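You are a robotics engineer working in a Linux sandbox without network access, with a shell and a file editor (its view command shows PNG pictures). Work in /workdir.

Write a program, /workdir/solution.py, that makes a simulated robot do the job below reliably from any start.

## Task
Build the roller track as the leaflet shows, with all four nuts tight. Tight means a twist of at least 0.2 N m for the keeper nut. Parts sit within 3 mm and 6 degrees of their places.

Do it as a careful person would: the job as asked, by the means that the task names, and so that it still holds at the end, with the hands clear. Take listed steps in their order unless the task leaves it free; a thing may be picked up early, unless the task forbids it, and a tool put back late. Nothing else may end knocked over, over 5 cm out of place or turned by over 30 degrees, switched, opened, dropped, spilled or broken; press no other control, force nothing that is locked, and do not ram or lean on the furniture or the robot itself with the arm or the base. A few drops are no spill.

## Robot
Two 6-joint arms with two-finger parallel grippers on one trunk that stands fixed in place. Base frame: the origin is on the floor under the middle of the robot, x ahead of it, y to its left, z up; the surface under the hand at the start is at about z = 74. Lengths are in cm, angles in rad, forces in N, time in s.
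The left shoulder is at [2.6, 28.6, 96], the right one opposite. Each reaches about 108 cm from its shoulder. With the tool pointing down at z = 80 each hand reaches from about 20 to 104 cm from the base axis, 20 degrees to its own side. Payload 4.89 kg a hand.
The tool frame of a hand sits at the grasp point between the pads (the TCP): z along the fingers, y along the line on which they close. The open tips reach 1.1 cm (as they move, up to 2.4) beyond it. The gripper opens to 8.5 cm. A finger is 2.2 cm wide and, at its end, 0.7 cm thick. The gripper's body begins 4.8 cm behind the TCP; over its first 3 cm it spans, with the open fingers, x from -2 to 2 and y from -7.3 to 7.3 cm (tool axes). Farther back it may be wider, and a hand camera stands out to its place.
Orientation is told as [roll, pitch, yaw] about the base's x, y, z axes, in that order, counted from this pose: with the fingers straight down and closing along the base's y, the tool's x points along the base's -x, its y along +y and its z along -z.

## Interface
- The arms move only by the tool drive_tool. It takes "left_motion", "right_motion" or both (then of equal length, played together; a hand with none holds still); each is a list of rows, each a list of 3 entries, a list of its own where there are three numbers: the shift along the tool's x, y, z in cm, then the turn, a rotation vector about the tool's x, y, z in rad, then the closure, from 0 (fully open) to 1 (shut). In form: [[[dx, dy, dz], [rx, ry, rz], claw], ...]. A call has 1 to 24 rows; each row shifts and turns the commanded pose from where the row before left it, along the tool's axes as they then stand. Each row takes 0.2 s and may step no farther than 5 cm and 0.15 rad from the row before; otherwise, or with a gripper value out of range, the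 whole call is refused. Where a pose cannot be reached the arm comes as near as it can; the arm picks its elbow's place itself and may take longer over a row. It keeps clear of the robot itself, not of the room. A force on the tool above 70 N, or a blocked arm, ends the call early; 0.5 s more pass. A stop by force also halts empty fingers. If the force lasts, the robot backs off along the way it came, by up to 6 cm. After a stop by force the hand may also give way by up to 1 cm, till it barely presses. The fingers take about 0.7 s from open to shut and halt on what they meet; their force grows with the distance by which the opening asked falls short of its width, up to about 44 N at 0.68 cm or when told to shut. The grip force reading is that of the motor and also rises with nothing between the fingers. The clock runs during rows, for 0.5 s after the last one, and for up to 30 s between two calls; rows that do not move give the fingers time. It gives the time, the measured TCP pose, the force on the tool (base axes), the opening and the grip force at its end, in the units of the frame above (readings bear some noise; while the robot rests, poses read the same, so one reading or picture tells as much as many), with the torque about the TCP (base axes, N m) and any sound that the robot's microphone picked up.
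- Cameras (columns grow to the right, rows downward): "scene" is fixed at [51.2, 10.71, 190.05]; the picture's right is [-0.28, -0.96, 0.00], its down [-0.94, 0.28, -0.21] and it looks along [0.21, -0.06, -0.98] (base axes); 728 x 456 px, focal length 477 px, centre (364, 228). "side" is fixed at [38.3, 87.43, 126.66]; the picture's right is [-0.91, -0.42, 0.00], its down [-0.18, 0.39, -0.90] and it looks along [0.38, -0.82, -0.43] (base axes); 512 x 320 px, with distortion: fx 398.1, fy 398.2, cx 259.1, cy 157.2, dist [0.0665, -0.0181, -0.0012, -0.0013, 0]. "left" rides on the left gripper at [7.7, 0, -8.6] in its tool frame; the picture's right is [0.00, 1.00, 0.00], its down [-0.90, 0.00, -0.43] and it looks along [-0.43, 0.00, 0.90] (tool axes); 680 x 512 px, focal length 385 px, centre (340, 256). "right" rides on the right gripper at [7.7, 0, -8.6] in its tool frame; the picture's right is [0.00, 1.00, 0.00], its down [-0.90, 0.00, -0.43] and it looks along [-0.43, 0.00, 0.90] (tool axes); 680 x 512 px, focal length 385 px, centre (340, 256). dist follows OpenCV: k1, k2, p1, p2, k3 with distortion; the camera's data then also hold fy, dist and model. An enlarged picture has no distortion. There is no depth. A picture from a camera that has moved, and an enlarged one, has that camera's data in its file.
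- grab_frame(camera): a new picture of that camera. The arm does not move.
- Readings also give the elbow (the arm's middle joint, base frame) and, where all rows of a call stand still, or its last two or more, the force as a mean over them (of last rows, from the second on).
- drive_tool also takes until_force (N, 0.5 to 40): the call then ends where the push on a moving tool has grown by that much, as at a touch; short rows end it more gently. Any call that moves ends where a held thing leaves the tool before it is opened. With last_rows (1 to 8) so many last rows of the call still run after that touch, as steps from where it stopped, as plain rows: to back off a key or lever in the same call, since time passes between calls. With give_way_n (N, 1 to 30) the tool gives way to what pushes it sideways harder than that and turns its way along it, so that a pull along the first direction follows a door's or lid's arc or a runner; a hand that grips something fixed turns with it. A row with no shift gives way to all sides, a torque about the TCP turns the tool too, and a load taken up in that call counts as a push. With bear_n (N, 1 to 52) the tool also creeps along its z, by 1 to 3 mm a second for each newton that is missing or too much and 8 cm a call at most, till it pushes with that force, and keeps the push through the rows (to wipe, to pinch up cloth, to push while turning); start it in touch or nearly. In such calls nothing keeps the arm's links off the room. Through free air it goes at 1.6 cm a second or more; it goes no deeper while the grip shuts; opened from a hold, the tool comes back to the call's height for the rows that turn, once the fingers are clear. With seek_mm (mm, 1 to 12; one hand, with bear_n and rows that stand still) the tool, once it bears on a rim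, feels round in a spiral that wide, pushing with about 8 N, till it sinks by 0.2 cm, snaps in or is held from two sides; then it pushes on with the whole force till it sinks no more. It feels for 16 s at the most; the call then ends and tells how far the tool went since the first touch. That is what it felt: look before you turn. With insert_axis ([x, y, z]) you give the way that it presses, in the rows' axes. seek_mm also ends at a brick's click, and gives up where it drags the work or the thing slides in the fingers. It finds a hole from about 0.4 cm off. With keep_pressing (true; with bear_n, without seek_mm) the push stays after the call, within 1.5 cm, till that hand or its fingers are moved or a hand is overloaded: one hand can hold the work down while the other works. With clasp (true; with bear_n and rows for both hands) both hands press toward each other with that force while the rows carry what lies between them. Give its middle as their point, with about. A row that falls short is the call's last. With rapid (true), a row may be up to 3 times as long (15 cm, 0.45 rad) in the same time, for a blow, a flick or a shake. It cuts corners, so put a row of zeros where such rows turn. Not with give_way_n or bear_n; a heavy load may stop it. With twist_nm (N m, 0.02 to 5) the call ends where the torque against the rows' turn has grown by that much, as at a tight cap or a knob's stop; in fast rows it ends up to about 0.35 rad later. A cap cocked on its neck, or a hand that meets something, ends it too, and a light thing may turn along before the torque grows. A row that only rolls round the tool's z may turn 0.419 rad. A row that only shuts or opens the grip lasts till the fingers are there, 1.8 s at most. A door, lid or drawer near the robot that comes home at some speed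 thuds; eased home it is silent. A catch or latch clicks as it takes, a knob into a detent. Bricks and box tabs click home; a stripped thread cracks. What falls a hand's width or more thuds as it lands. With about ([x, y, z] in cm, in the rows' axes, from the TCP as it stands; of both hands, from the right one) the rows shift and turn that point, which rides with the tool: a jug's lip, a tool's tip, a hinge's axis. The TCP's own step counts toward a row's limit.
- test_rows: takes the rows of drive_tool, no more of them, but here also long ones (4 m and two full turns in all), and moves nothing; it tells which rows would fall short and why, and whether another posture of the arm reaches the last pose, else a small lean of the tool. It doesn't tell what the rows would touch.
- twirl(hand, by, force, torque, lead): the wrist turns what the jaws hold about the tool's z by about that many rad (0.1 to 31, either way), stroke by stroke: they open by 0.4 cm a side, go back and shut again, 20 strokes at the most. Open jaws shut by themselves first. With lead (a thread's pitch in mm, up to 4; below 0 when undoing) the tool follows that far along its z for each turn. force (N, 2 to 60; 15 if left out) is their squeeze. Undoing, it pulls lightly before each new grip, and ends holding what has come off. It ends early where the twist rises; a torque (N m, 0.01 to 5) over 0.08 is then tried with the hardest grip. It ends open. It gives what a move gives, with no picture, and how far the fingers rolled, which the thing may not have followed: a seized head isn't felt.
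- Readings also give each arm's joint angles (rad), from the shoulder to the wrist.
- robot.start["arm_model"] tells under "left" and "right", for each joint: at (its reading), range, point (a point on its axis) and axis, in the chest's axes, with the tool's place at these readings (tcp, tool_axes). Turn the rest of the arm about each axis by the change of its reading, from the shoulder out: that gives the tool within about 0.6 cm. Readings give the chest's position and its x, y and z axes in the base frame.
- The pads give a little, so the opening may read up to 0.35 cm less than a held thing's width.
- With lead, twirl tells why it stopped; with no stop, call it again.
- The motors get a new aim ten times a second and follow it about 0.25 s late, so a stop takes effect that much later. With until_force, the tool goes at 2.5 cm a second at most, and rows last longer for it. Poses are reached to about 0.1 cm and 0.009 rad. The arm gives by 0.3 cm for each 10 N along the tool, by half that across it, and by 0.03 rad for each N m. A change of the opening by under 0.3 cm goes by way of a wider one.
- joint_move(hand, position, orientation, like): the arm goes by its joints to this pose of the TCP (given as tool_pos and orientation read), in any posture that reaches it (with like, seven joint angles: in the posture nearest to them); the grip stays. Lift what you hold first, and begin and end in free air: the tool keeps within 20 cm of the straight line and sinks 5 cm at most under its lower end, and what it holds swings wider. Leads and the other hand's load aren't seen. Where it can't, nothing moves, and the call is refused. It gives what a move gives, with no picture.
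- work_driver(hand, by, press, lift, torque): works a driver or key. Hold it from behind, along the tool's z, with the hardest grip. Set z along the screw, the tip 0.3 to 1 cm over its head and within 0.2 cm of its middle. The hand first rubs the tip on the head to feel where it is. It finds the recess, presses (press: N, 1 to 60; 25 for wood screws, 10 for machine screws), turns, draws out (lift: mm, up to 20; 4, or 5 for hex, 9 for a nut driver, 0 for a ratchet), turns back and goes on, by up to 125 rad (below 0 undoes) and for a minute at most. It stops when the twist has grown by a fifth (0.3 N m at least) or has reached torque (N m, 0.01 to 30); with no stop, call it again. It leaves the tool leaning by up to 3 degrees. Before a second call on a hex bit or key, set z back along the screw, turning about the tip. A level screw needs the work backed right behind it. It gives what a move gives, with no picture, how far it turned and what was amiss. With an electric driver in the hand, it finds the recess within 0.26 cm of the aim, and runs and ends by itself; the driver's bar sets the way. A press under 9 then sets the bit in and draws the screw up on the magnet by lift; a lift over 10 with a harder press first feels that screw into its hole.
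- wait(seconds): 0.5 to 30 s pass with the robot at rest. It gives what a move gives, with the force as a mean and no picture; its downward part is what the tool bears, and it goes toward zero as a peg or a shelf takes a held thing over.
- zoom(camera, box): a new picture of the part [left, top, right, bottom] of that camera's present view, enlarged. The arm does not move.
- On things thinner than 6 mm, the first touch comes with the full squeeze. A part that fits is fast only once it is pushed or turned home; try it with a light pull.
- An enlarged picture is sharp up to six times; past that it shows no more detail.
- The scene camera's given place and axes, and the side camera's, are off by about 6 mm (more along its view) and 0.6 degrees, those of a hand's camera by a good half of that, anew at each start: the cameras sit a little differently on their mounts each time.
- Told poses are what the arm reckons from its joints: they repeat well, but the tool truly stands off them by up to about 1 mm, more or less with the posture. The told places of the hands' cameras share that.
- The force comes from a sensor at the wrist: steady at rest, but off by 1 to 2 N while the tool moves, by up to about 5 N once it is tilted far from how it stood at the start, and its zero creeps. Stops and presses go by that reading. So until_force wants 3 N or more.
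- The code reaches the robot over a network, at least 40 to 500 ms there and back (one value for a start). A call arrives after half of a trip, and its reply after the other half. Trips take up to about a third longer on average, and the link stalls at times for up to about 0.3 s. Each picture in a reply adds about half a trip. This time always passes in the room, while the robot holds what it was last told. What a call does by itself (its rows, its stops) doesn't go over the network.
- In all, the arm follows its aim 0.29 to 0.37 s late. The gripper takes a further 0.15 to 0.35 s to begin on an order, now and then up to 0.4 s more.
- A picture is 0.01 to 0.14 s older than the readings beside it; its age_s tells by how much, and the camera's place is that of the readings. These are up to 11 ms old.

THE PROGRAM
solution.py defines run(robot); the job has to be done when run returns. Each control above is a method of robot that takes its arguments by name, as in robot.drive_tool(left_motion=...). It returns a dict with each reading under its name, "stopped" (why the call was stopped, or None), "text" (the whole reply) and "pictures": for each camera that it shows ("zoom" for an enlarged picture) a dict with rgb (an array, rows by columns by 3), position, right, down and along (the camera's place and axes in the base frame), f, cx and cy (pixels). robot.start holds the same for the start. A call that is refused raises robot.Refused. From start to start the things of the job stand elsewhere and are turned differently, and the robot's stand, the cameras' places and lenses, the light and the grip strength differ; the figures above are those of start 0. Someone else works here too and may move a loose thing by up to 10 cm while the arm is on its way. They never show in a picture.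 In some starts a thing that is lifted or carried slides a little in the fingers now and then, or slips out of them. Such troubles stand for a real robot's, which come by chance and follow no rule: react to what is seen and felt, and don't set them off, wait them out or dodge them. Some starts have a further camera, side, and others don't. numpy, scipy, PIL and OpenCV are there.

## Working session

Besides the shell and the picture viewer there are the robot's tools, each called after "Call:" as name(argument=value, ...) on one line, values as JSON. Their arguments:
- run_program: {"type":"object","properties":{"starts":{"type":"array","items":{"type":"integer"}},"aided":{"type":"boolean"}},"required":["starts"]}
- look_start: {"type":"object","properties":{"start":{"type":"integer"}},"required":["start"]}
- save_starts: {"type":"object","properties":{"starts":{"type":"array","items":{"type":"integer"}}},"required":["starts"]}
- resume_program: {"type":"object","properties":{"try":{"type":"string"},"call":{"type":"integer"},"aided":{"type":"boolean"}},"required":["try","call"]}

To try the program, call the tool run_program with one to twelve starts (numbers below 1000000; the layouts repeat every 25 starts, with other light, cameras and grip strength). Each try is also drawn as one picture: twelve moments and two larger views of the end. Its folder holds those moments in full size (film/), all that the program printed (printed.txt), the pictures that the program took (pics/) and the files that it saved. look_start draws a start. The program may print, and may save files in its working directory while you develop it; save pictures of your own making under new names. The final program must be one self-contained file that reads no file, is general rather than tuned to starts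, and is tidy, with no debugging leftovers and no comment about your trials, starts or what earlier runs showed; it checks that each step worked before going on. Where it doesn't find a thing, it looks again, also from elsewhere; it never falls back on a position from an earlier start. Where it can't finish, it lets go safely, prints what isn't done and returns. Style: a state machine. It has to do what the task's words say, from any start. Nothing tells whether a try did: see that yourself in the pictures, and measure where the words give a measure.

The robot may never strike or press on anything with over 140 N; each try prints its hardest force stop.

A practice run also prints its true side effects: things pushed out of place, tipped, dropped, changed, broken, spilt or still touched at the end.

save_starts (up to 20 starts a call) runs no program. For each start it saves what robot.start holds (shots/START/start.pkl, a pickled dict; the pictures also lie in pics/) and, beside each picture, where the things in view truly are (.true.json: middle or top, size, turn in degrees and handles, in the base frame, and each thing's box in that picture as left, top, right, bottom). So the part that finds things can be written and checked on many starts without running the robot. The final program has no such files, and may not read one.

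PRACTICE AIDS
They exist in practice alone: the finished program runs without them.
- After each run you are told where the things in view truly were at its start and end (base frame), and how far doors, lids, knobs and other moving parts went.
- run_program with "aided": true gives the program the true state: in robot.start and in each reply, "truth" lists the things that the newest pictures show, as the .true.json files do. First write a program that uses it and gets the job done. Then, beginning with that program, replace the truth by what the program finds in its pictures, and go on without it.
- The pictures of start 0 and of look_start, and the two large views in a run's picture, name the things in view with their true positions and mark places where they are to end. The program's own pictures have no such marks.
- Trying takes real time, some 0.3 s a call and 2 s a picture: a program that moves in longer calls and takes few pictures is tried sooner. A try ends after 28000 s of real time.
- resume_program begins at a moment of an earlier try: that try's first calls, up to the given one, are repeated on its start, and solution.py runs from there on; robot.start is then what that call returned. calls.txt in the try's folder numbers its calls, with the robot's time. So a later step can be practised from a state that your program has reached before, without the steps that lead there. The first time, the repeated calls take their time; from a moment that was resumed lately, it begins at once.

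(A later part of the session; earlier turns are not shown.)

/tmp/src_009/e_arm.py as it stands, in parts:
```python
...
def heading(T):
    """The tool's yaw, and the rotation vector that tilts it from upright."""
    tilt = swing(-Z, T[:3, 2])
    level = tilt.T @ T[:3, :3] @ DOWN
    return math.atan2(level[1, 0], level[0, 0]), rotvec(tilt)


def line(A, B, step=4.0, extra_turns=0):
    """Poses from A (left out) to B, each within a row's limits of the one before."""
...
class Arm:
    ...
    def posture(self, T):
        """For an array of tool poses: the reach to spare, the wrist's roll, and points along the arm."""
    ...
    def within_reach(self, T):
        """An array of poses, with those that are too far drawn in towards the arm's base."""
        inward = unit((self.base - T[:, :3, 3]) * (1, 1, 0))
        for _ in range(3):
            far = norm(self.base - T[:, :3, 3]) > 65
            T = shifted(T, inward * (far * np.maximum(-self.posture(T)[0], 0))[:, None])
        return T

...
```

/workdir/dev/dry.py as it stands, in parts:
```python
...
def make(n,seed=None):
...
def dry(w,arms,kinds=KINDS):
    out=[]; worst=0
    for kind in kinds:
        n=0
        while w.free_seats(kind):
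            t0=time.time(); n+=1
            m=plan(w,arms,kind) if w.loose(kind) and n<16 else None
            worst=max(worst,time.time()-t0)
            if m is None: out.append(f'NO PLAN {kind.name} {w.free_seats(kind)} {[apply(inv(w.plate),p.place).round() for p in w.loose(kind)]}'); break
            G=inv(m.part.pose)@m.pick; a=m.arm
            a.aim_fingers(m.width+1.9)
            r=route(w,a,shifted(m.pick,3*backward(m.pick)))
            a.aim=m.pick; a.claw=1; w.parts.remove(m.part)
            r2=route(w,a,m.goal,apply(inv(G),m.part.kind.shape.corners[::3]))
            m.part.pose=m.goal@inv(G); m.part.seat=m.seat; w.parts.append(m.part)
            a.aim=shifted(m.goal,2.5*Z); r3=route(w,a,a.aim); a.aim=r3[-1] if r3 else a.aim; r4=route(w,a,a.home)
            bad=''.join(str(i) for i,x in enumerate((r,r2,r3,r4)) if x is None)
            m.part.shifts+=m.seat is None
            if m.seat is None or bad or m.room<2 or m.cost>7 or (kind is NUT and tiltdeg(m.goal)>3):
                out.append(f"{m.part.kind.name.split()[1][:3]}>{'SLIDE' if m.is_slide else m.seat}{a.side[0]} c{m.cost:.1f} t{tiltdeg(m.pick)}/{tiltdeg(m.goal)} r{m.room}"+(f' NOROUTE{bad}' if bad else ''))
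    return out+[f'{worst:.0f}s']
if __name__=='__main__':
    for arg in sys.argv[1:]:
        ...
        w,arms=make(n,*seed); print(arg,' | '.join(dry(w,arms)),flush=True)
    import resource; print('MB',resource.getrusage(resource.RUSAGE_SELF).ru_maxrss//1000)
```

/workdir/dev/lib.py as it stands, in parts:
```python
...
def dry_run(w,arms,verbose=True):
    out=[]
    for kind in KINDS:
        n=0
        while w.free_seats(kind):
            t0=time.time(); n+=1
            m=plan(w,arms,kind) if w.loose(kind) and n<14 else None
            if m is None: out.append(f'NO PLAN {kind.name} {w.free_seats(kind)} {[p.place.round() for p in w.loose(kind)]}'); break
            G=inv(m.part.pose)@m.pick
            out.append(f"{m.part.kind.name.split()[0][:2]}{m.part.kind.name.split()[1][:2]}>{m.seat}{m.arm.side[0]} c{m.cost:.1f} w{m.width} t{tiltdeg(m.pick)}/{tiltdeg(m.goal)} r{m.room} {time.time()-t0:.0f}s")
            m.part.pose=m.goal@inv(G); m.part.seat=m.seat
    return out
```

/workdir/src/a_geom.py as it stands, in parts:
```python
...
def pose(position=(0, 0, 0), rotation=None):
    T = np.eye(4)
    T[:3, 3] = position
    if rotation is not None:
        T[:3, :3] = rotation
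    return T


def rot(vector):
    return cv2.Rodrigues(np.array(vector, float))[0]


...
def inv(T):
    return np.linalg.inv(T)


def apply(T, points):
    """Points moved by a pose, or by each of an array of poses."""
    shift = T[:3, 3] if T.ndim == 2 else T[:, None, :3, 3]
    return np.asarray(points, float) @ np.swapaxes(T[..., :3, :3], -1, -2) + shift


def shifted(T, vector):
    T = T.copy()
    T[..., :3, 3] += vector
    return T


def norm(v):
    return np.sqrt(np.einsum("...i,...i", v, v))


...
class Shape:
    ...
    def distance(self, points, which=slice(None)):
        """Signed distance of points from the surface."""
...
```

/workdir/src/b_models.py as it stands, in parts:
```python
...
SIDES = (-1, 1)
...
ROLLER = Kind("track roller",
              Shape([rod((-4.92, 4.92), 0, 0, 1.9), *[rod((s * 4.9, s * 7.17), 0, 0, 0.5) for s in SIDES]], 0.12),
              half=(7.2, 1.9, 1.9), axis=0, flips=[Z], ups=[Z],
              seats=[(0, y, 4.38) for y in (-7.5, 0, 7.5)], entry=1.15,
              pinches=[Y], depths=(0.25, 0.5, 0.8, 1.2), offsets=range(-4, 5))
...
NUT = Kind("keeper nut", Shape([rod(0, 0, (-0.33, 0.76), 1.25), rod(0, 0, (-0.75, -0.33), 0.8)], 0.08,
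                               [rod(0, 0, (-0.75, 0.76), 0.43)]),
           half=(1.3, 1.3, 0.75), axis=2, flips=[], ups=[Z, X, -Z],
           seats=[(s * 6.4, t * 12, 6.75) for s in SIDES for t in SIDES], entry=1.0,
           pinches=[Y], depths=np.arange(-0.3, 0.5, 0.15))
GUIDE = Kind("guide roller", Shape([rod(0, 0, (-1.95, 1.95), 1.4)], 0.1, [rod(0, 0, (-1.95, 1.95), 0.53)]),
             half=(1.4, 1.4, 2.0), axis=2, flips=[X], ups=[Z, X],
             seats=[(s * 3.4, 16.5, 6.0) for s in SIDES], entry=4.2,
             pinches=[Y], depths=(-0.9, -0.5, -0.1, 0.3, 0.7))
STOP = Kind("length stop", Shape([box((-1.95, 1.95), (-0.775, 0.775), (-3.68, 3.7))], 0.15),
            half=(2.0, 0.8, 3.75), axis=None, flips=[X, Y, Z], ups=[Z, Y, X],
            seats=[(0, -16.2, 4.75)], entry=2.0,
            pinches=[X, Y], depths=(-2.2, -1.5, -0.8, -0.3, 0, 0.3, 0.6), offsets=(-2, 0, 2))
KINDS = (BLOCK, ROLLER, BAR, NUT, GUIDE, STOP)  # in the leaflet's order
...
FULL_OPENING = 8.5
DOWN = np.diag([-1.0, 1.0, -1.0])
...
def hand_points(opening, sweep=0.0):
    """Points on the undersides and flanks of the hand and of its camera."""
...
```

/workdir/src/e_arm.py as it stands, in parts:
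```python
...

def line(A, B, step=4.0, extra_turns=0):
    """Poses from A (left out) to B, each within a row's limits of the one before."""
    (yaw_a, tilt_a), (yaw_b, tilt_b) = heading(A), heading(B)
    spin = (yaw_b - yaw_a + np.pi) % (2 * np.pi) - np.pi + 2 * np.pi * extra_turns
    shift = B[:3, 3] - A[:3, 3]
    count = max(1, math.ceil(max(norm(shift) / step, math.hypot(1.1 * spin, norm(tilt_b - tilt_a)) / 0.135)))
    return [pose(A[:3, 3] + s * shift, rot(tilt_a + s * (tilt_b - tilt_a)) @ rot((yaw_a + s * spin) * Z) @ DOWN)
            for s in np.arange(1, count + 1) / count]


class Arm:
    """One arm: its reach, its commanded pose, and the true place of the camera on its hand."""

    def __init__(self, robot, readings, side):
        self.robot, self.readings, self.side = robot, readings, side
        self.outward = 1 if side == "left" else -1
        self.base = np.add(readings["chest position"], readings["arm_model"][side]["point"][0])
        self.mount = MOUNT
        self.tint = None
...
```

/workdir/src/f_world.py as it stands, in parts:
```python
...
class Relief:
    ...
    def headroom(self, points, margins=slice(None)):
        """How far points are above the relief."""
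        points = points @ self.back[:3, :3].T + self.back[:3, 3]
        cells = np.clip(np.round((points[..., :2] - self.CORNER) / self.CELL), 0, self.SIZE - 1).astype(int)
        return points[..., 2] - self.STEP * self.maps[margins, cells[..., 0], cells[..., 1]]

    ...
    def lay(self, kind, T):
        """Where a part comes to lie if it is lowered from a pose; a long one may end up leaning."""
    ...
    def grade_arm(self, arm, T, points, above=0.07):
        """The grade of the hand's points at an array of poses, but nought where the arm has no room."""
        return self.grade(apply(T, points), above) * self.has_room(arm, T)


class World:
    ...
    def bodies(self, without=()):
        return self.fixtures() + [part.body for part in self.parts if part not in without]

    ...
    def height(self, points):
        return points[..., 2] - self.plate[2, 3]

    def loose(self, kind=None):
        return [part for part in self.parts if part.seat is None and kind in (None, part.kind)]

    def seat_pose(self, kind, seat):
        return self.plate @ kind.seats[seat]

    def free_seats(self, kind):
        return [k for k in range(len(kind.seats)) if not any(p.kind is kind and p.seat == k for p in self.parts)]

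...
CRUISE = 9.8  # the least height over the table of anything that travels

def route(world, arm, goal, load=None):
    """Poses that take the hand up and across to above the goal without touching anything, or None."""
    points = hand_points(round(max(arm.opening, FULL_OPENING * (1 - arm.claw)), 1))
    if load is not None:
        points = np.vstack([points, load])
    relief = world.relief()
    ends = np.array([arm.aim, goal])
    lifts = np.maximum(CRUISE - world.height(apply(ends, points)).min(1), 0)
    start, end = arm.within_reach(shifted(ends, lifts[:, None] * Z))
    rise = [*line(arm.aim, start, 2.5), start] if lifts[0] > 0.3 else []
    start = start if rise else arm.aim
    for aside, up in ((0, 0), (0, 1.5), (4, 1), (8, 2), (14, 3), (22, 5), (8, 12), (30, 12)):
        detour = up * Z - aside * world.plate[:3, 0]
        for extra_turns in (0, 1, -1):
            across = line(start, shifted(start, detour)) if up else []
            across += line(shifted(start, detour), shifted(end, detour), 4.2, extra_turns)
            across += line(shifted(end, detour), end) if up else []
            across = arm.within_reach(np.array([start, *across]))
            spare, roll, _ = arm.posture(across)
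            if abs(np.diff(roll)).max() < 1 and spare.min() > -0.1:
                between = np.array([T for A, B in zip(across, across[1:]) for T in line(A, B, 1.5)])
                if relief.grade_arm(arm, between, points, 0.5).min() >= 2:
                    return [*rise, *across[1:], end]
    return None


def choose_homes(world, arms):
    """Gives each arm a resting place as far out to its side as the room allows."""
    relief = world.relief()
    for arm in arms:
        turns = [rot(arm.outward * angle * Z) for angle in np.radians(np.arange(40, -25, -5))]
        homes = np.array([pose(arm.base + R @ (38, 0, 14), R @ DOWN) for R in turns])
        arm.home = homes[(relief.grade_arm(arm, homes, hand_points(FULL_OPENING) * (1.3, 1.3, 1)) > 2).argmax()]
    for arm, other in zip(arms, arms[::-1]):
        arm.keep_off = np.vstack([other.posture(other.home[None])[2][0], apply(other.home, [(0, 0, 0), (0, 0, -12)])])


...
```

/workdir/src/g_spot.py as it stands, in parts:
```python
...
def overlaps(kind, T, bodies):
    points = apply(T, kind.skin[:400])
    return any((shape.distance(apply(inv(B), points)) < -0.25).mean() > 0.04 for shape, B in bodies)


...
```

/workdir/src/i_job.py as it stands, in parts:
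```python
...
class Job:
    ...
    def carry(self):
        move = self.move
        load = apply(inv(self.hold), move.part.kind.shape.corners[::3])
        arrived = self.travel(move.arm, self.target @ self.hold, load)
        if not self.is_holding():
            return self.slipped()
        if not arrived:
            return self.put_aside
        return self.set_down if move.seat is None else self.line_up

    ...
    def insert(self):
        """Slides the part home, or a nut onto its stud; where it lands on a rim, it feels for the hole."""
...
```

```bash
cd /workdir; python - <<'E'
def sub(f,a,b,n=1):
    s=open(f).read(); assert s.count(a)==n,(f,a,s.count(a)); open(f,'w').write(s.replace(a,b))
s=open('src/e_arm.py').read(); a=s.index('def line('); b=s.index('class Arm:')
s=s[:a]+'''def line(A, B, step=4.0, extra_turns=0, via=()):
    """Poses from A (left out) to B, by way of some places, each within a row's limits of the one before."""
    (yaw_a, tilt_a), (yaw_b, tilt_b) = heading(A), heading(B)
    spin = (yaw_b - yaw_a + np.pi) % (2 * np.pi) - np.pi + 2 * np.pi * extra_turns
    places = np.array([A[:3, 3], *via, B[:3, 3]])
    gone = np.r_[0, np.cumsum(norm(np.diff(places, axis=0)) + 1e-9)]
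    count = max(1, math.ceil(max(gone[-1] / step, math.hypot(1.1 * spin, norm(tilt_b - tilt_a)) / 0.135)))
    return [pose([np.interp(s * gone[-1], gone, values) for values in places.T],
                 rot(tilt_a + s * (tilt_b - tilt_a)) @ rot((yaw_a + s * spin) * Z) @ DOWN)
            for s in np.arange(1, count + 1) / count]


'''+s[b:]
open('src/e_arm.py','w').write(s)
s=open('src/f_world.py').read(); a=s.index('def route('); b=s.index('def choose_homes')
s=s[:a]+'''def round_the_track(world, start, end):
    """Places by which the way between two poses leads round the rollers rather than over them."""
    a, b = apply(inv(world.plate), [start[:3, 3], end[:3, 3]])
    corners = [(x, s * 17, max(a[2], b[2])) for x in (-11, 7) for s in SIDES]

    def cost(via):
        path = np.concatenate([np.linspace(p, q, 60) for p, q in zip([a, *via], [*via, b])])
        return norm(np.diff(path, axis=0)) @ (1 + 15 * (abs(path[1:, :2]) < (8, 13)).all(1))

    ways = [via for count in range(3) for via in itertools.permutations(corners, count)]
    return [apply(world.plate, corner) for corner in min(ways, key=cost)]


def route(world, arm, goal, load=None):
    """Poses that take the hand up and across to above the goal without touching anything, or None.

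    load: points of what the hand holds, in its frame. A small thing is kept from where it could fall in."""
    points = hand_points(round(max(arm.opening, FULL_OPENING * (1 - arm.claw)), 1))
    if load is not None:
        points = np.vstack([points, load])
    relief = world.relief()
    ends = np.array([arm.aim, goal])
    lifts = np.maximum(CRUISE - world.height(apply(ends, points)).min(1), 0)
    start, end = arm.within_reach(shifted(ends, lifts[:, None] * Z))
    rise = [*line(arm.aim, start, 2.5), start] if lifts[0] > 0.3 else []
    start = start if rise else arm.aim
    ways = [(aside, up, ()) for aside, up in ((0, 0), (0, 1.5), (4, 1), (8, 2), (14, 3), (22, 5), (8, 12), (30, 12))]
    if load is not None and np.ptp(load, axis=0).max() < 10 and not world.free_seats(ROLLER):
        ways.insert(0, (0, 0, round_the_track(world, start, end)))
    for aside, up, via in ways:
        detour = up * Z - aside * world.plate[:3, 0]
        for extra_turns in (0, 1, -1):
            across = line(start, shifted(start, detour)) if up else []
            across += line(shifted(start, detour), shifted(end, detour), 4.2, extra_turns, via)
            across += line(shifted(end, detour), end) if up else []
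            across = arm.within_reach(np.array([start, *across]))
            spare, roll, _ = arm.posture(across)
            if abs(np.diff(roll)).max() < 1 and spare.min() > -0.1:
                between = np.array([T for A, B in zip(across, across[1:]) for T in line(A, B, 1.5)])
                if relief.grade_arm(arm, between, points, 0.5).min() >= 2:
                    return [*rise, *across[1:], end]
    return None


'''+s[b:]
open('src/f_world.py','w').write(s)
sub('src/i_job.py','''move.part.kind.shape.corners[::3])''','''move.part.kind.skin[:150])''')
sub('dev/dry.py','''apply(inv(G),m.part.kind.shape.corners[::3]))''','''apply(inv(G),m.part.kind.skin[:150]))
            if r2 and m.part.kind in (NUT,GUIDE,STOP):
                P=apply(inv(w.plate),np.array([T[:3,3] for A,B in zip(r2,r2[1:]) for T in line(A,B,0.5)])); OVER.append(round(float(norm(np.diff(P,axis=0))@(abs(P[1:,:2])<(6,11)).all(1))))
                assert max(norm(A[:3,3]-B[:3,3]) for A,B in zip(r2,r2[1:]))<5''')
sub('dev/dry.py','''POOL=''','''OVER=[]
POOL=''')
sub('dev/dry.py','''    import resource;''','''    print(OVER)
    import resource;''')
sub('src/b_models.py','''             pinches=[Y], depths=(-0.9''','''             pinches=[Y, Z], depths=(-0.9''')
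E
sed -n '/^def grasps/,/^def holds/p' src/h_plan.py
```

```text
def grasps(kind, offsets=None):
    """Ways to hold a kind of part, up to its likenesses, as tool poses in its frame."""
    pad = np.array([(x, 0, z) for x in np.arange(-1.05, 1.1, 0.1) for z in np.arange(-3.55, -0.1, 0.1)])
    length = np.eye(3)[kind.half.argmax()]
    steepest = 45 if kind.is_long else 90 if kind in (GUIDE, STOP) else 180
    angles = np.r_[-steepest:steepest + 1:7.5, (-5, -2.5, 2.5, 5) if kind is NUT else ()]
    found = []
    for pinch, angle in itertools.product(kind.pinches, np.radians(angles)):
        R = rot(angle * pinch) @ np.array([np.cross(pinch, -Z), pinch, -Z]).T
        width, face = 2 * kind.half @ pinch, (kind.shape.high @ pinch - 0.02) * Y
        for depth, offset in itertools.product(kind.depths, offsets or kind.offsets):
            tip = depth * R[:, 2] + offset * length
            contact = (pad + face) @ R.T + tip
            contact = contact[kind.shape.distance(contact) < 0.02]
            G = pose(tip - finger_tip(width) * R[:, 2], R)
            x, _, z = apply(inv(G), kind.skin).T
            if len(contact) > 35 and not (z < -4.2 - 3 * ramp(abs(x), 2.5, 5)).any():
                lever = norm(contact.mean(0) * (1 - pinch))
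                is_blind = kind is BAR and not is_in_close_view(apply(inv(G), BAR_HOLES)).any()
                found.append((G, width, math.log(500 / len(contact)) + 0.25 * lever + 0.02 * lever ** 2 + 2.5 * is_blind))
    return Grasps(*[np.array(column) for column in zip(*found)])


def holds(relief, arm, kind, T, sweep, rise=1.5, among=slice(None), ways=None):
```

```bash
cd /workdir; python - <<'E'
def sub(f,a,b,n=1):
    s=open(f).read(); assert s.count(a)==n,(f,a,s.count(a)); open(f,'w').write(s.replace(a,b))
sub('src/h_plan.py','''    for pinch, angle in itertools.product(kind.pinches, np.radians(angles)):
        R = rot(angle * pinch) @ np.array([np.cross(pinch, -Z), pinch, -Z]).T
''','''    ways = [(pinch, -X if pinch is Z else rot(angle * pinch) @ -Z)
            for pinch in kind.pinches for angle in np.radians([0] if pinch is Z else angles)]
    for pinch, ahead in ways:
        R = np.array([np.cross(pinch, ahead), pinch, ahead]).T
''')
sub('src/b_models.py','pinches=[Y], depths=np.arange(-0.3, 0.5, 0.15))','pinches=[Y, Z], depths=np.arange(-0.3, 0.5, 0.15))')
E
cat > dev/drop.py <<'E'
from dry import *
def dropped(n,kind,rng):
    w,arms=make(n)
    for k in KINDS[:KINDS.index(kind)+1]:
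        ps=[p for p in w.parts if p.kind is k]; seats=rng.permutation(len(k.seats))
        m=len(ps) if k is not kind else len(ps)-1
        for p,s in zip(ps[:m],seats): p.seat=int(s); p.pose=w.seat_pose(k,s)
    part=w.loose(kind)[0]; rel=w.relief([part])
    for _ in range(3000):
        rest=kind.rests[rng.integers(len(kind.rests))]
        c=np.array([rng.uniform(-16,12),rng.uniform(-34,44),0])
        T=w.plate@pose(c,rot(rng.uniform(0,6.28)*Z))@rest
        if kind.is_long: T=w.plate@pose(c*(1,0.5,1),rot(rng.normal()*0.4*Z))@rest
        T=rel.lay(kind,shifted(T,10*Z))
        if overlaps(kind,T,w.bodies([part])): continue
        if not kind.is_long:
            P=apply(T,kind.skin*0.7); h=rel.headroom(P,0)-P[:,2]
            if np.ptp(h)>0.15 or w.height(T[:3,3])>9: continue
        P=apply(T,kind.skin)
        if any((sh.distance(apply(inv(B),P))<-0.06).any() for sh,B in w.bodies([part])): continue
        if min(sh.distance(apply(inv(B),P)).min() for sh,B in w.bodies([part]))>1.0: continue
        part.pose=T; return w,arms,part
if __name__=='__main__':
    kind=KINDS[int(sys.argv[1])]; bad=0; N=int(sys.argv[2])
    for seed in range(N):
        rng=np.random.default_rng(seed); w,arms,part=dropped(int(rng.integers(20)),kind,rng)
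        L0=inv(w.plate)@part.pose; t0=time.time(); out=dry(w,arms,[kind])
        fail=any('NO PLAN' in o or 'NOROUTE' in o for o in out); bad+=fail
        if fail or len(out)>3: print(seed,L0[:3,3].round(1),'up',L0[2,:3].round(1),'x',L0[:3,0].round(1),' | '.join(out)[:150],f'{time.time()-t0:.0f}s',flush=True)
    print(kind.name,'failed',bad,'of',N)
E
cd dev; export OPENBLAS_NUM_THREADS=1; (timeout 550 python dry.py 0 2 14 19 > /tmp/d1.txt 2>&1;  timeout 450 python drop.py 0 40 >> /tmp/d1.txt 2>&1 &) ; timeout 250 python drop.py 1 30 > /tmp/d2.txt 2>&1;  timeout 200 python drop.py 2 30 >> /tmp/d2.txt 2>&1; sleep 30; cat /tmp/d1.txt /tmp/d2.txt
```

```text
0 bar>Noner c8.3 t23/23 r1 | 3s
2 bar>Noner c3.5 t0/0 r2 | nut>2r c3.7 t5/5 r3 | nut>Noner c5.8 t15/15 r3 | nut>Noner c6.0 t15/15 r2 | 2s
14 bar>0r c5.8 t8/8 r1 | nut>1r c3.6 t5/5 r3 | nut>0r c3.5 t5/5 r3 | nut>2r c4.0 t8/8 r3 | nut>Noner c9.4 t23/23 r3 | nut>3l c4.5 t8/8 r3 | 3s
19 nut>Noner c7.2 t8/8 r3 | nut>3l c4.5 t8/8 r3 | 4s
[0, 0, 0, 0, 0, 0, 0, 0, 0, 0, 0, 0, 0, 0, 0, 0, 0, 0, 0, 0, 0, 0, 0, 0, 0, 0, 0, 0, 0, 0, 0, 0]
MB 132
0 [-15.9  32.9   1.3] up [0. 1. 0.] x [1.  0.2 0. ] rol>Noner c1.3 t0/0 r3 | rol>Nonel c1.4 t0/0 r3 | blo>1r c8.5 t52/38 r3 | 4s 6s
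10 [ 7.2 38.8  1.1] up [-0.  0. -1.] x [-0.6 -0.8 -0. ] bar>Noner c3.0 t0/0 r2 | blo>Nonel c1.8 t0/0 r3 | blo>Nonel c16.2 t60/30 r3 | blo>5r c9.0 t60/30 r3 | 7s 12s
11 [ 6.1 18.3  2.2] up [-0.  0. -1.] x [ 1.   0.1 -0. ] bar>Noner c4.1 t8/7 r2 | blo>Nonel c16.1 t45/45 r2 | blo>0l c8.8 t53/38 r3 | 4s 6s
14 [2.  8.8 1.8] up [1. 0. 0.] x [ 0. -0.  1.] bar>Noner c2.9 t0/0 r2 | NO PLAN bearing block [2] [array([2., 9., 2.])] | 2s 4s
15 [9.4 2.5 1.1] up [0. 0. 1.] x [ 1.  -0.2  0. ] NO PLAN bearing block [5] [array([9., 2., 1.])] | 2s 2s
18 [ 1.5 15.7  2.1] up [-0.  0. -1.] x [-0.7 -0.7 -0. ] rol>Noner c1.3 t0/0 r3 | nut>Noner c3.1 t8/8 r3 | NO PLAN bearing block [3] [array([ 2., 16.,  2.])] | 3s 6s
27 [-15.2  -7.1   1.1] up [-0.  0. -1.] x [-0.1  1.  -0. ] bar>Noner c8.2 t23/23 r1 | blo>Nonel c17.5 t30/60 r3 | blo>4l c8.9 t60/30 r3 | 4s 7s
35 [-13.8  20.6   1.3] up [-0.  1.  0.] x [ 0.6  0.8 -0. ] bar>Noner c4.1 t8/7 r2 | blo>Nonel c9.6 t37/53 r3 NOROUTE3 | 1s 3s
39 [10.3 18.   1.1] up [-0.  0. -1.] x [-0.1  1.  -0. ] blo>Nonel c5.0 t23/23 r3 | blo>Noner c15.7 t60/30 r3 | blo>4l c8.9 t60/30 r3 | 7s 12s
bearing block failed 4 of 40
track roller failed 0 of 30
11 [ 10.  -14.3   3.7] up [-0.   0.2  1. ] x [ 1.   0.3 -0. ] sto>Noner c2.4 t23/23 r3 | NO PLAN keeper bar [1] [array([ 10., -14.,   4.])] | 1s 2s
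20 [11.6 10.1  2.9] up [0.  0.2 1. ] x [ 1. -0.  0.] NO PLAN keeper bar [0] [array([12., 10.,  3.])] | 1s 1s
22 [11.7 16.2  4.5] up [0. 0. 1.] x [ 1.  -0.1  0. ] NO PLAN keeper bar [0] [array([12., 16.,  4.])] | 1s 1s
23 [ 7.9 -9.1  5.4] up [0.  0.2 1. ] x [0.9 0.3 0. ] bar>SLIDEl c12.4 t12/12 r3 | bar>SLIDEl c12.0 t12/12 r3 | bar>SLIDEl c12.0 t12/12 r3 | bar>SLIDEl c12.0 t12/12 r3 | bar>SLIDEl c12.0 t12/12 r3 | bar>S 20s
keeper bar failed 4 of 30
```

```bash
cd /workdir && ls -la . src dev && wc -l src/*.py && cat build.sh && ls runs | tail -20
```

```text
.:
total 132
drwxr-xr-x  8 agent agent  4096 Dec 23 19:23 .
drwxr-xr-x 22 root  root   4096 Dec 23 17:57 ..
-rwxr-xr-x  1 agent agent   301 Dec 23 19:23 build.sh
drwxr-xr-x  2 agent agent  4096 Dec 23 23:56 dev
drwxr-xr-x  2 agent agent  4096 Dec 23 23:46 pics
drwxr-xr-x 31 agent agent  4096 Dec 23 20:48 runs
drwxr-xr-x 22 agent agent  4096 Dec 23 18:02 shots
-rw-r--r--  1 agent agent 97798 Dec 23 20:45 solution.py
drwxr-xr-x  2 agent agent  4096 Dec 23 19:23 src
drwxr-xr-x  3 agent agent  4096 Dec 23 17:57 start0

dev:
total 11492
drwxr-xr-x 2 agent agent    4096 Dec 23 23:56 .
drwxr-xr-x 8 agent agent    4096 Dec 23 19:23 ..
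-rw-r--r-- 1 agent agent    5660 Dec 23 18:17 ba.py
-rw-r--r-- 1 agent agent    1494 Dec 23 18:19 ba2.py
-rw-r--r-- 1 agent agent    1812 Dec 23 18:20 ba3.py
-rw-r--r-- 1 agent agent    2376 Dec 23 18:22 ba4.py
-rw-r--r-- 1 agent agent    1880 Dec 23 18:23 ba4_cam.pkl
-rw-r--r-- 1 agent agent    1880 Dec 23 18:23 ba4_tool.pkl
-rw-r--r-- 1 agent agent    1430 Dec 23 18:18 ba_004_start0_tool.pkl
-rw-r--r-- 1 agent agent    1763 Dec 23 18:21 ba_cam.pkl
-rw-r--r-- 1 agent agent    1763 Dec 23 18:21 ba_tool.pkl
-rw-r--r-- 1 agent agent    2399 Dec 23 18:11 base.py
-rw-r--r-- 1 agent agent   37663 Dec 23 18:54 calib.pkl
-rw-r--r-- 1 agent agent    1006 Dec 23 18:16 chk.py
-rw-r--r-- 1 agent agent    3434 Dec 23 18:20 core.py
-rw-r--r-- 1 agent agent    1713 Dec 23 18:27 d1.pkl
-rw-r--r-- 1 agent agent    1588 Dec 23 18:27 d1.py
-rw-r--r-- 1 agent agent    1489 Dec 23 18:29 d2.py
-rw-r--r-- 1 agent agent    1761 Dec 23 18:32 d3.pkl
-rw-r--r-- 1 agent agent    1309 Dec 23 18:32 d3.py
-rw-r--r-- 1 agent agent    1532 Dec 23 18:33 d4.py
-rw-r--r-- 1 agent agent    3026 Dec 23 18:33 d5.py
-rw-r--r-- 1 agent agent    3949 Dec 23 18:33 dims.py
-rw-r--r-- 1 agent agent    1719 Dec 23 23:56 drop.py
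-rw-r--r-- 1 agent agent    3659 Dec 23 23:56 dry.py
-rw-r--r-- 1 agent agent    1060 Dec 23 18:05 e1.py
-rw-r--r-- 1 agent agent    1876 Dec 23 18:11 e2.py
-rw-r--r-- 1 agent agent    1546 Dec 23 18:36 e3.py
-rw-r--r-- 1 agent agent    2529 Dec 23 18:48 e4.py
-rw-r--r-- 1 agent agent   55606 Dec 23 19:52 layouts.pkl
-rw-r--r-- 1 agent agent    3805 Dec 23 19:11 lib.py
-rw-r--r-- 1 agent agent 2312973 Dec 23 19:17 m1.png
-rw-r--r-- 1 agent agent 2155164 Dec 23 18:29 m2.png
-rw-r--r-- 1 agent agent 3199034 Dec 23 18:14 m3.png
-rw-r--r-- 1 agent agent 1795046 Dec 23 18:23 m_cam.png
-rw-r--r-- 1 agent agent 1796834 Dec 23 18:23 m_tool.png
-rw-r--r-- 1 agent agent     822 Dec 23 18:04 montage.py
-rw-r--r-- 1 agent agent     676 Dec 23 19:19 o1.txt
-rw-r--r-- 1 agent agent     752 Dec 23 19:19 o2.txt
-rw-r--r-- 1 agent agent     339 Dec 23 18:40 p1.py
-rw-r--r-- 1 agent agent    1105 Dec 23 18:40 p2.py
-rw-r--r-- 1 agent agent    3148 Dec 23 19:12 parts1.pkl
-rw-r--r-- 1 agent agent    3148 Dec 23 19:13 parts10.pkl
-rw-r--r-- 1 agent agent    3148 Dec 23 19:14 parts11.pkl
-rw-r--r-- 1 agent agent    3148 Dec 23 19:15 parts12.pkl
-rw-r--r-- 1 agent agent    3148 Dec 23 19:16 parts13.pkl
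-rw-r--r-- 1 agent agent    3148 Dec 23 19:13 parts2.pkl
-rw-r--r-- 1 agent agent    3148 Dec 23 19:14 parts5.pkl
-rw-r--r-- 1 agent agent    3148 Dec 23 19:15 parts6.pkl
-rw-r--r-- 1 agent agent    3148 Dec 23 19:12 parts7.pkl
-rw-r--r-- 1 agent agent    3148 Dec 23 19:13 parts9.pkl
-rw-r--r-- 1 agent agent     298 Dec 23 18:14 pk.py
-rw-r--r-- 1 agent agent    3362 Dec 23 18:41 plates.pkl
-rw-r--r-- 1 agent agent    1124 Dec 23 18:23 pv.py
-rw-r--r-- 1 agent agent    1301 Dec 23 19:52 rl.py
-rw-r--r-- 1 agent agent     413 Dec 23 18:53 s1.py
-rw-r--r-- 1 agent agent     570 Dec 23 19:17 s10.py
-rw-r--r-- 1 agent agent    1268 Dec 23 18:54 s2.py
-rw-r--r-- 1 agent agent    1598 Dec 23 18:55 s3.py
-rw-r--r-- 1 agent agent     787 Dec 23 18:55 s4.py
-rw-r--r-- 1 agent agent     506 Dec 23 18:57 s5.py
-rw-r--r-- 1 agent agent     724 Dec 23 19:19 s6.py
-rw-r--r-- 1 agent agent     631 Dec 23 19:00 s7.py
-rw-r--r-- 1 agent agent     881 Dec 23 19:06 s8.py
-rw-r--r-- 1 agent agent     310 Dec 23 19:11 s9.py
-rw-r--r-- 1 agent agent    1228 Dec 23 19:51 t1.py
-rw-r--r-- 1 agent agent    1194 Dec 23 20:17 t10.py
-rw-r--r-- 1 agent agent     849 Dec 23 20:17 t11.py
-rw-r--r-- 1 agent agent     471 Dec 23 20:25 t12.py
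-rw-r--r-- 1 agent agent     786 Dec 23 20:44 t13.py
-rw-r--r-- 1 agent agent     593 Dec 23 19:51 t2.py
-rw-r--r-- 1 agent agent    1324 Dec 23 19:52 t3.py
-rw-r--r-- 1 agent agent     462 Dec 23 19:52 t4.py
-rw-r--r-- 1 agent agent     801 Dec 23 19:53 t5.py
-rw-r--r-- 1 agent agent     812 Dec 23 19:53 t6.py
-rw-r--r-- 1 agent agent     477 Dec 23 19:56 t7.py
-rw-r--r-- 1 agent agent     801 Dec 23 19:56 t8.py
-rw-r--r-- 1 agent agent     921 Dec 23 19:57 t9.py
-rwxr-xr-x 1 agent agent     377 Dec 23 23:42 tr.sh
-rw-r--r-- 1 agent agent    6430 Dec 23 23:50 trace.py
-rw-r--r-- 1 agent agent    2850 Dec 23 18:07 tri.py
-rw-r--r-- 1 agent agent     737 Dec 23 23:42 u1.py
-rw-r--r-- 1 agent agent   64771 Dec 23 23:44 u2.pkl
-rw-r--r-- 1 agent agent    2019 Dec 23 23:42 u2.py
-rw-r--r-- 1 agent agent     988 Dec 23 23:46 u3.py
-rw-r--r-- 1 agent agent     738 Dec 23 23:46 u4.py
-rw-r--r-- 1 agent agent    1622 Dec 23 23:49 u5.py

src:
total 120
drwxr-xr-x 2 agent agent  4096 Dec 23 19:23 .
drwxr-xr-x 8 agent agent  4096 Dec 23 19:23 ..
-rw-r--r-- 1 agent agent  7564 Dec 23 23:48 a_geom.py
-rw-r--r-- 1 agent agent 10598 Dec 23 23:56 b_models.py
-rw-r--r-- 1 agent agent 10357 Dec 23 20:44 c_sight.py
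-rw-r--r-- 1 agent agent  5922 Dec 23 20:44 d_find.py
-rw-r--r-- 1 agent agent  6310 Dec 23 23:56 e_arm.py
-rw-r--r-- 1 agent agent  9468 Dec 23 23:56 f_world.py
-rw-r--r-- 1 agent agent 13077 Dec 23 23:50 g_spot.py
-rw-r--r-- 1 agent agent 14418 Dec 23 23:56 h_plan.py
-rw-r--r-- 1 agent agent 19430 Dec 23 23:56 i_job.py
  187 src/a_geom.py
  202 src/b_models.py
  210 src/c_sight.py
  115 src/d_find.py
  134 src/e_arm.py
  190 src/f_world.py
  239 src/g_spot.py
  255 src/h_plan.py
  424 src/i_job.py
 1956 total
#!/bin/bash
# build.sh [final | extra python line...]
cd /workdir
if [ "$1" = final ]; then cat src/*.py > solution.py; else cat src/*.py dev/trace.py > solution.py; for l in "$@"; do echo "$l" >> solution.py; done; fi
python -c "import ast;ast.parse(open('solution.py').read())" && wc -l solution.py
006_start13
006_start2
006_start3
006_start4
006_start5
006_start6
006_start7
006_start9
007_start0
007_start1
009_start25
009_start27
009_start28
009_start29
009_start36
009_start37
009_start39
009_start42
009_start43
009_start44
```

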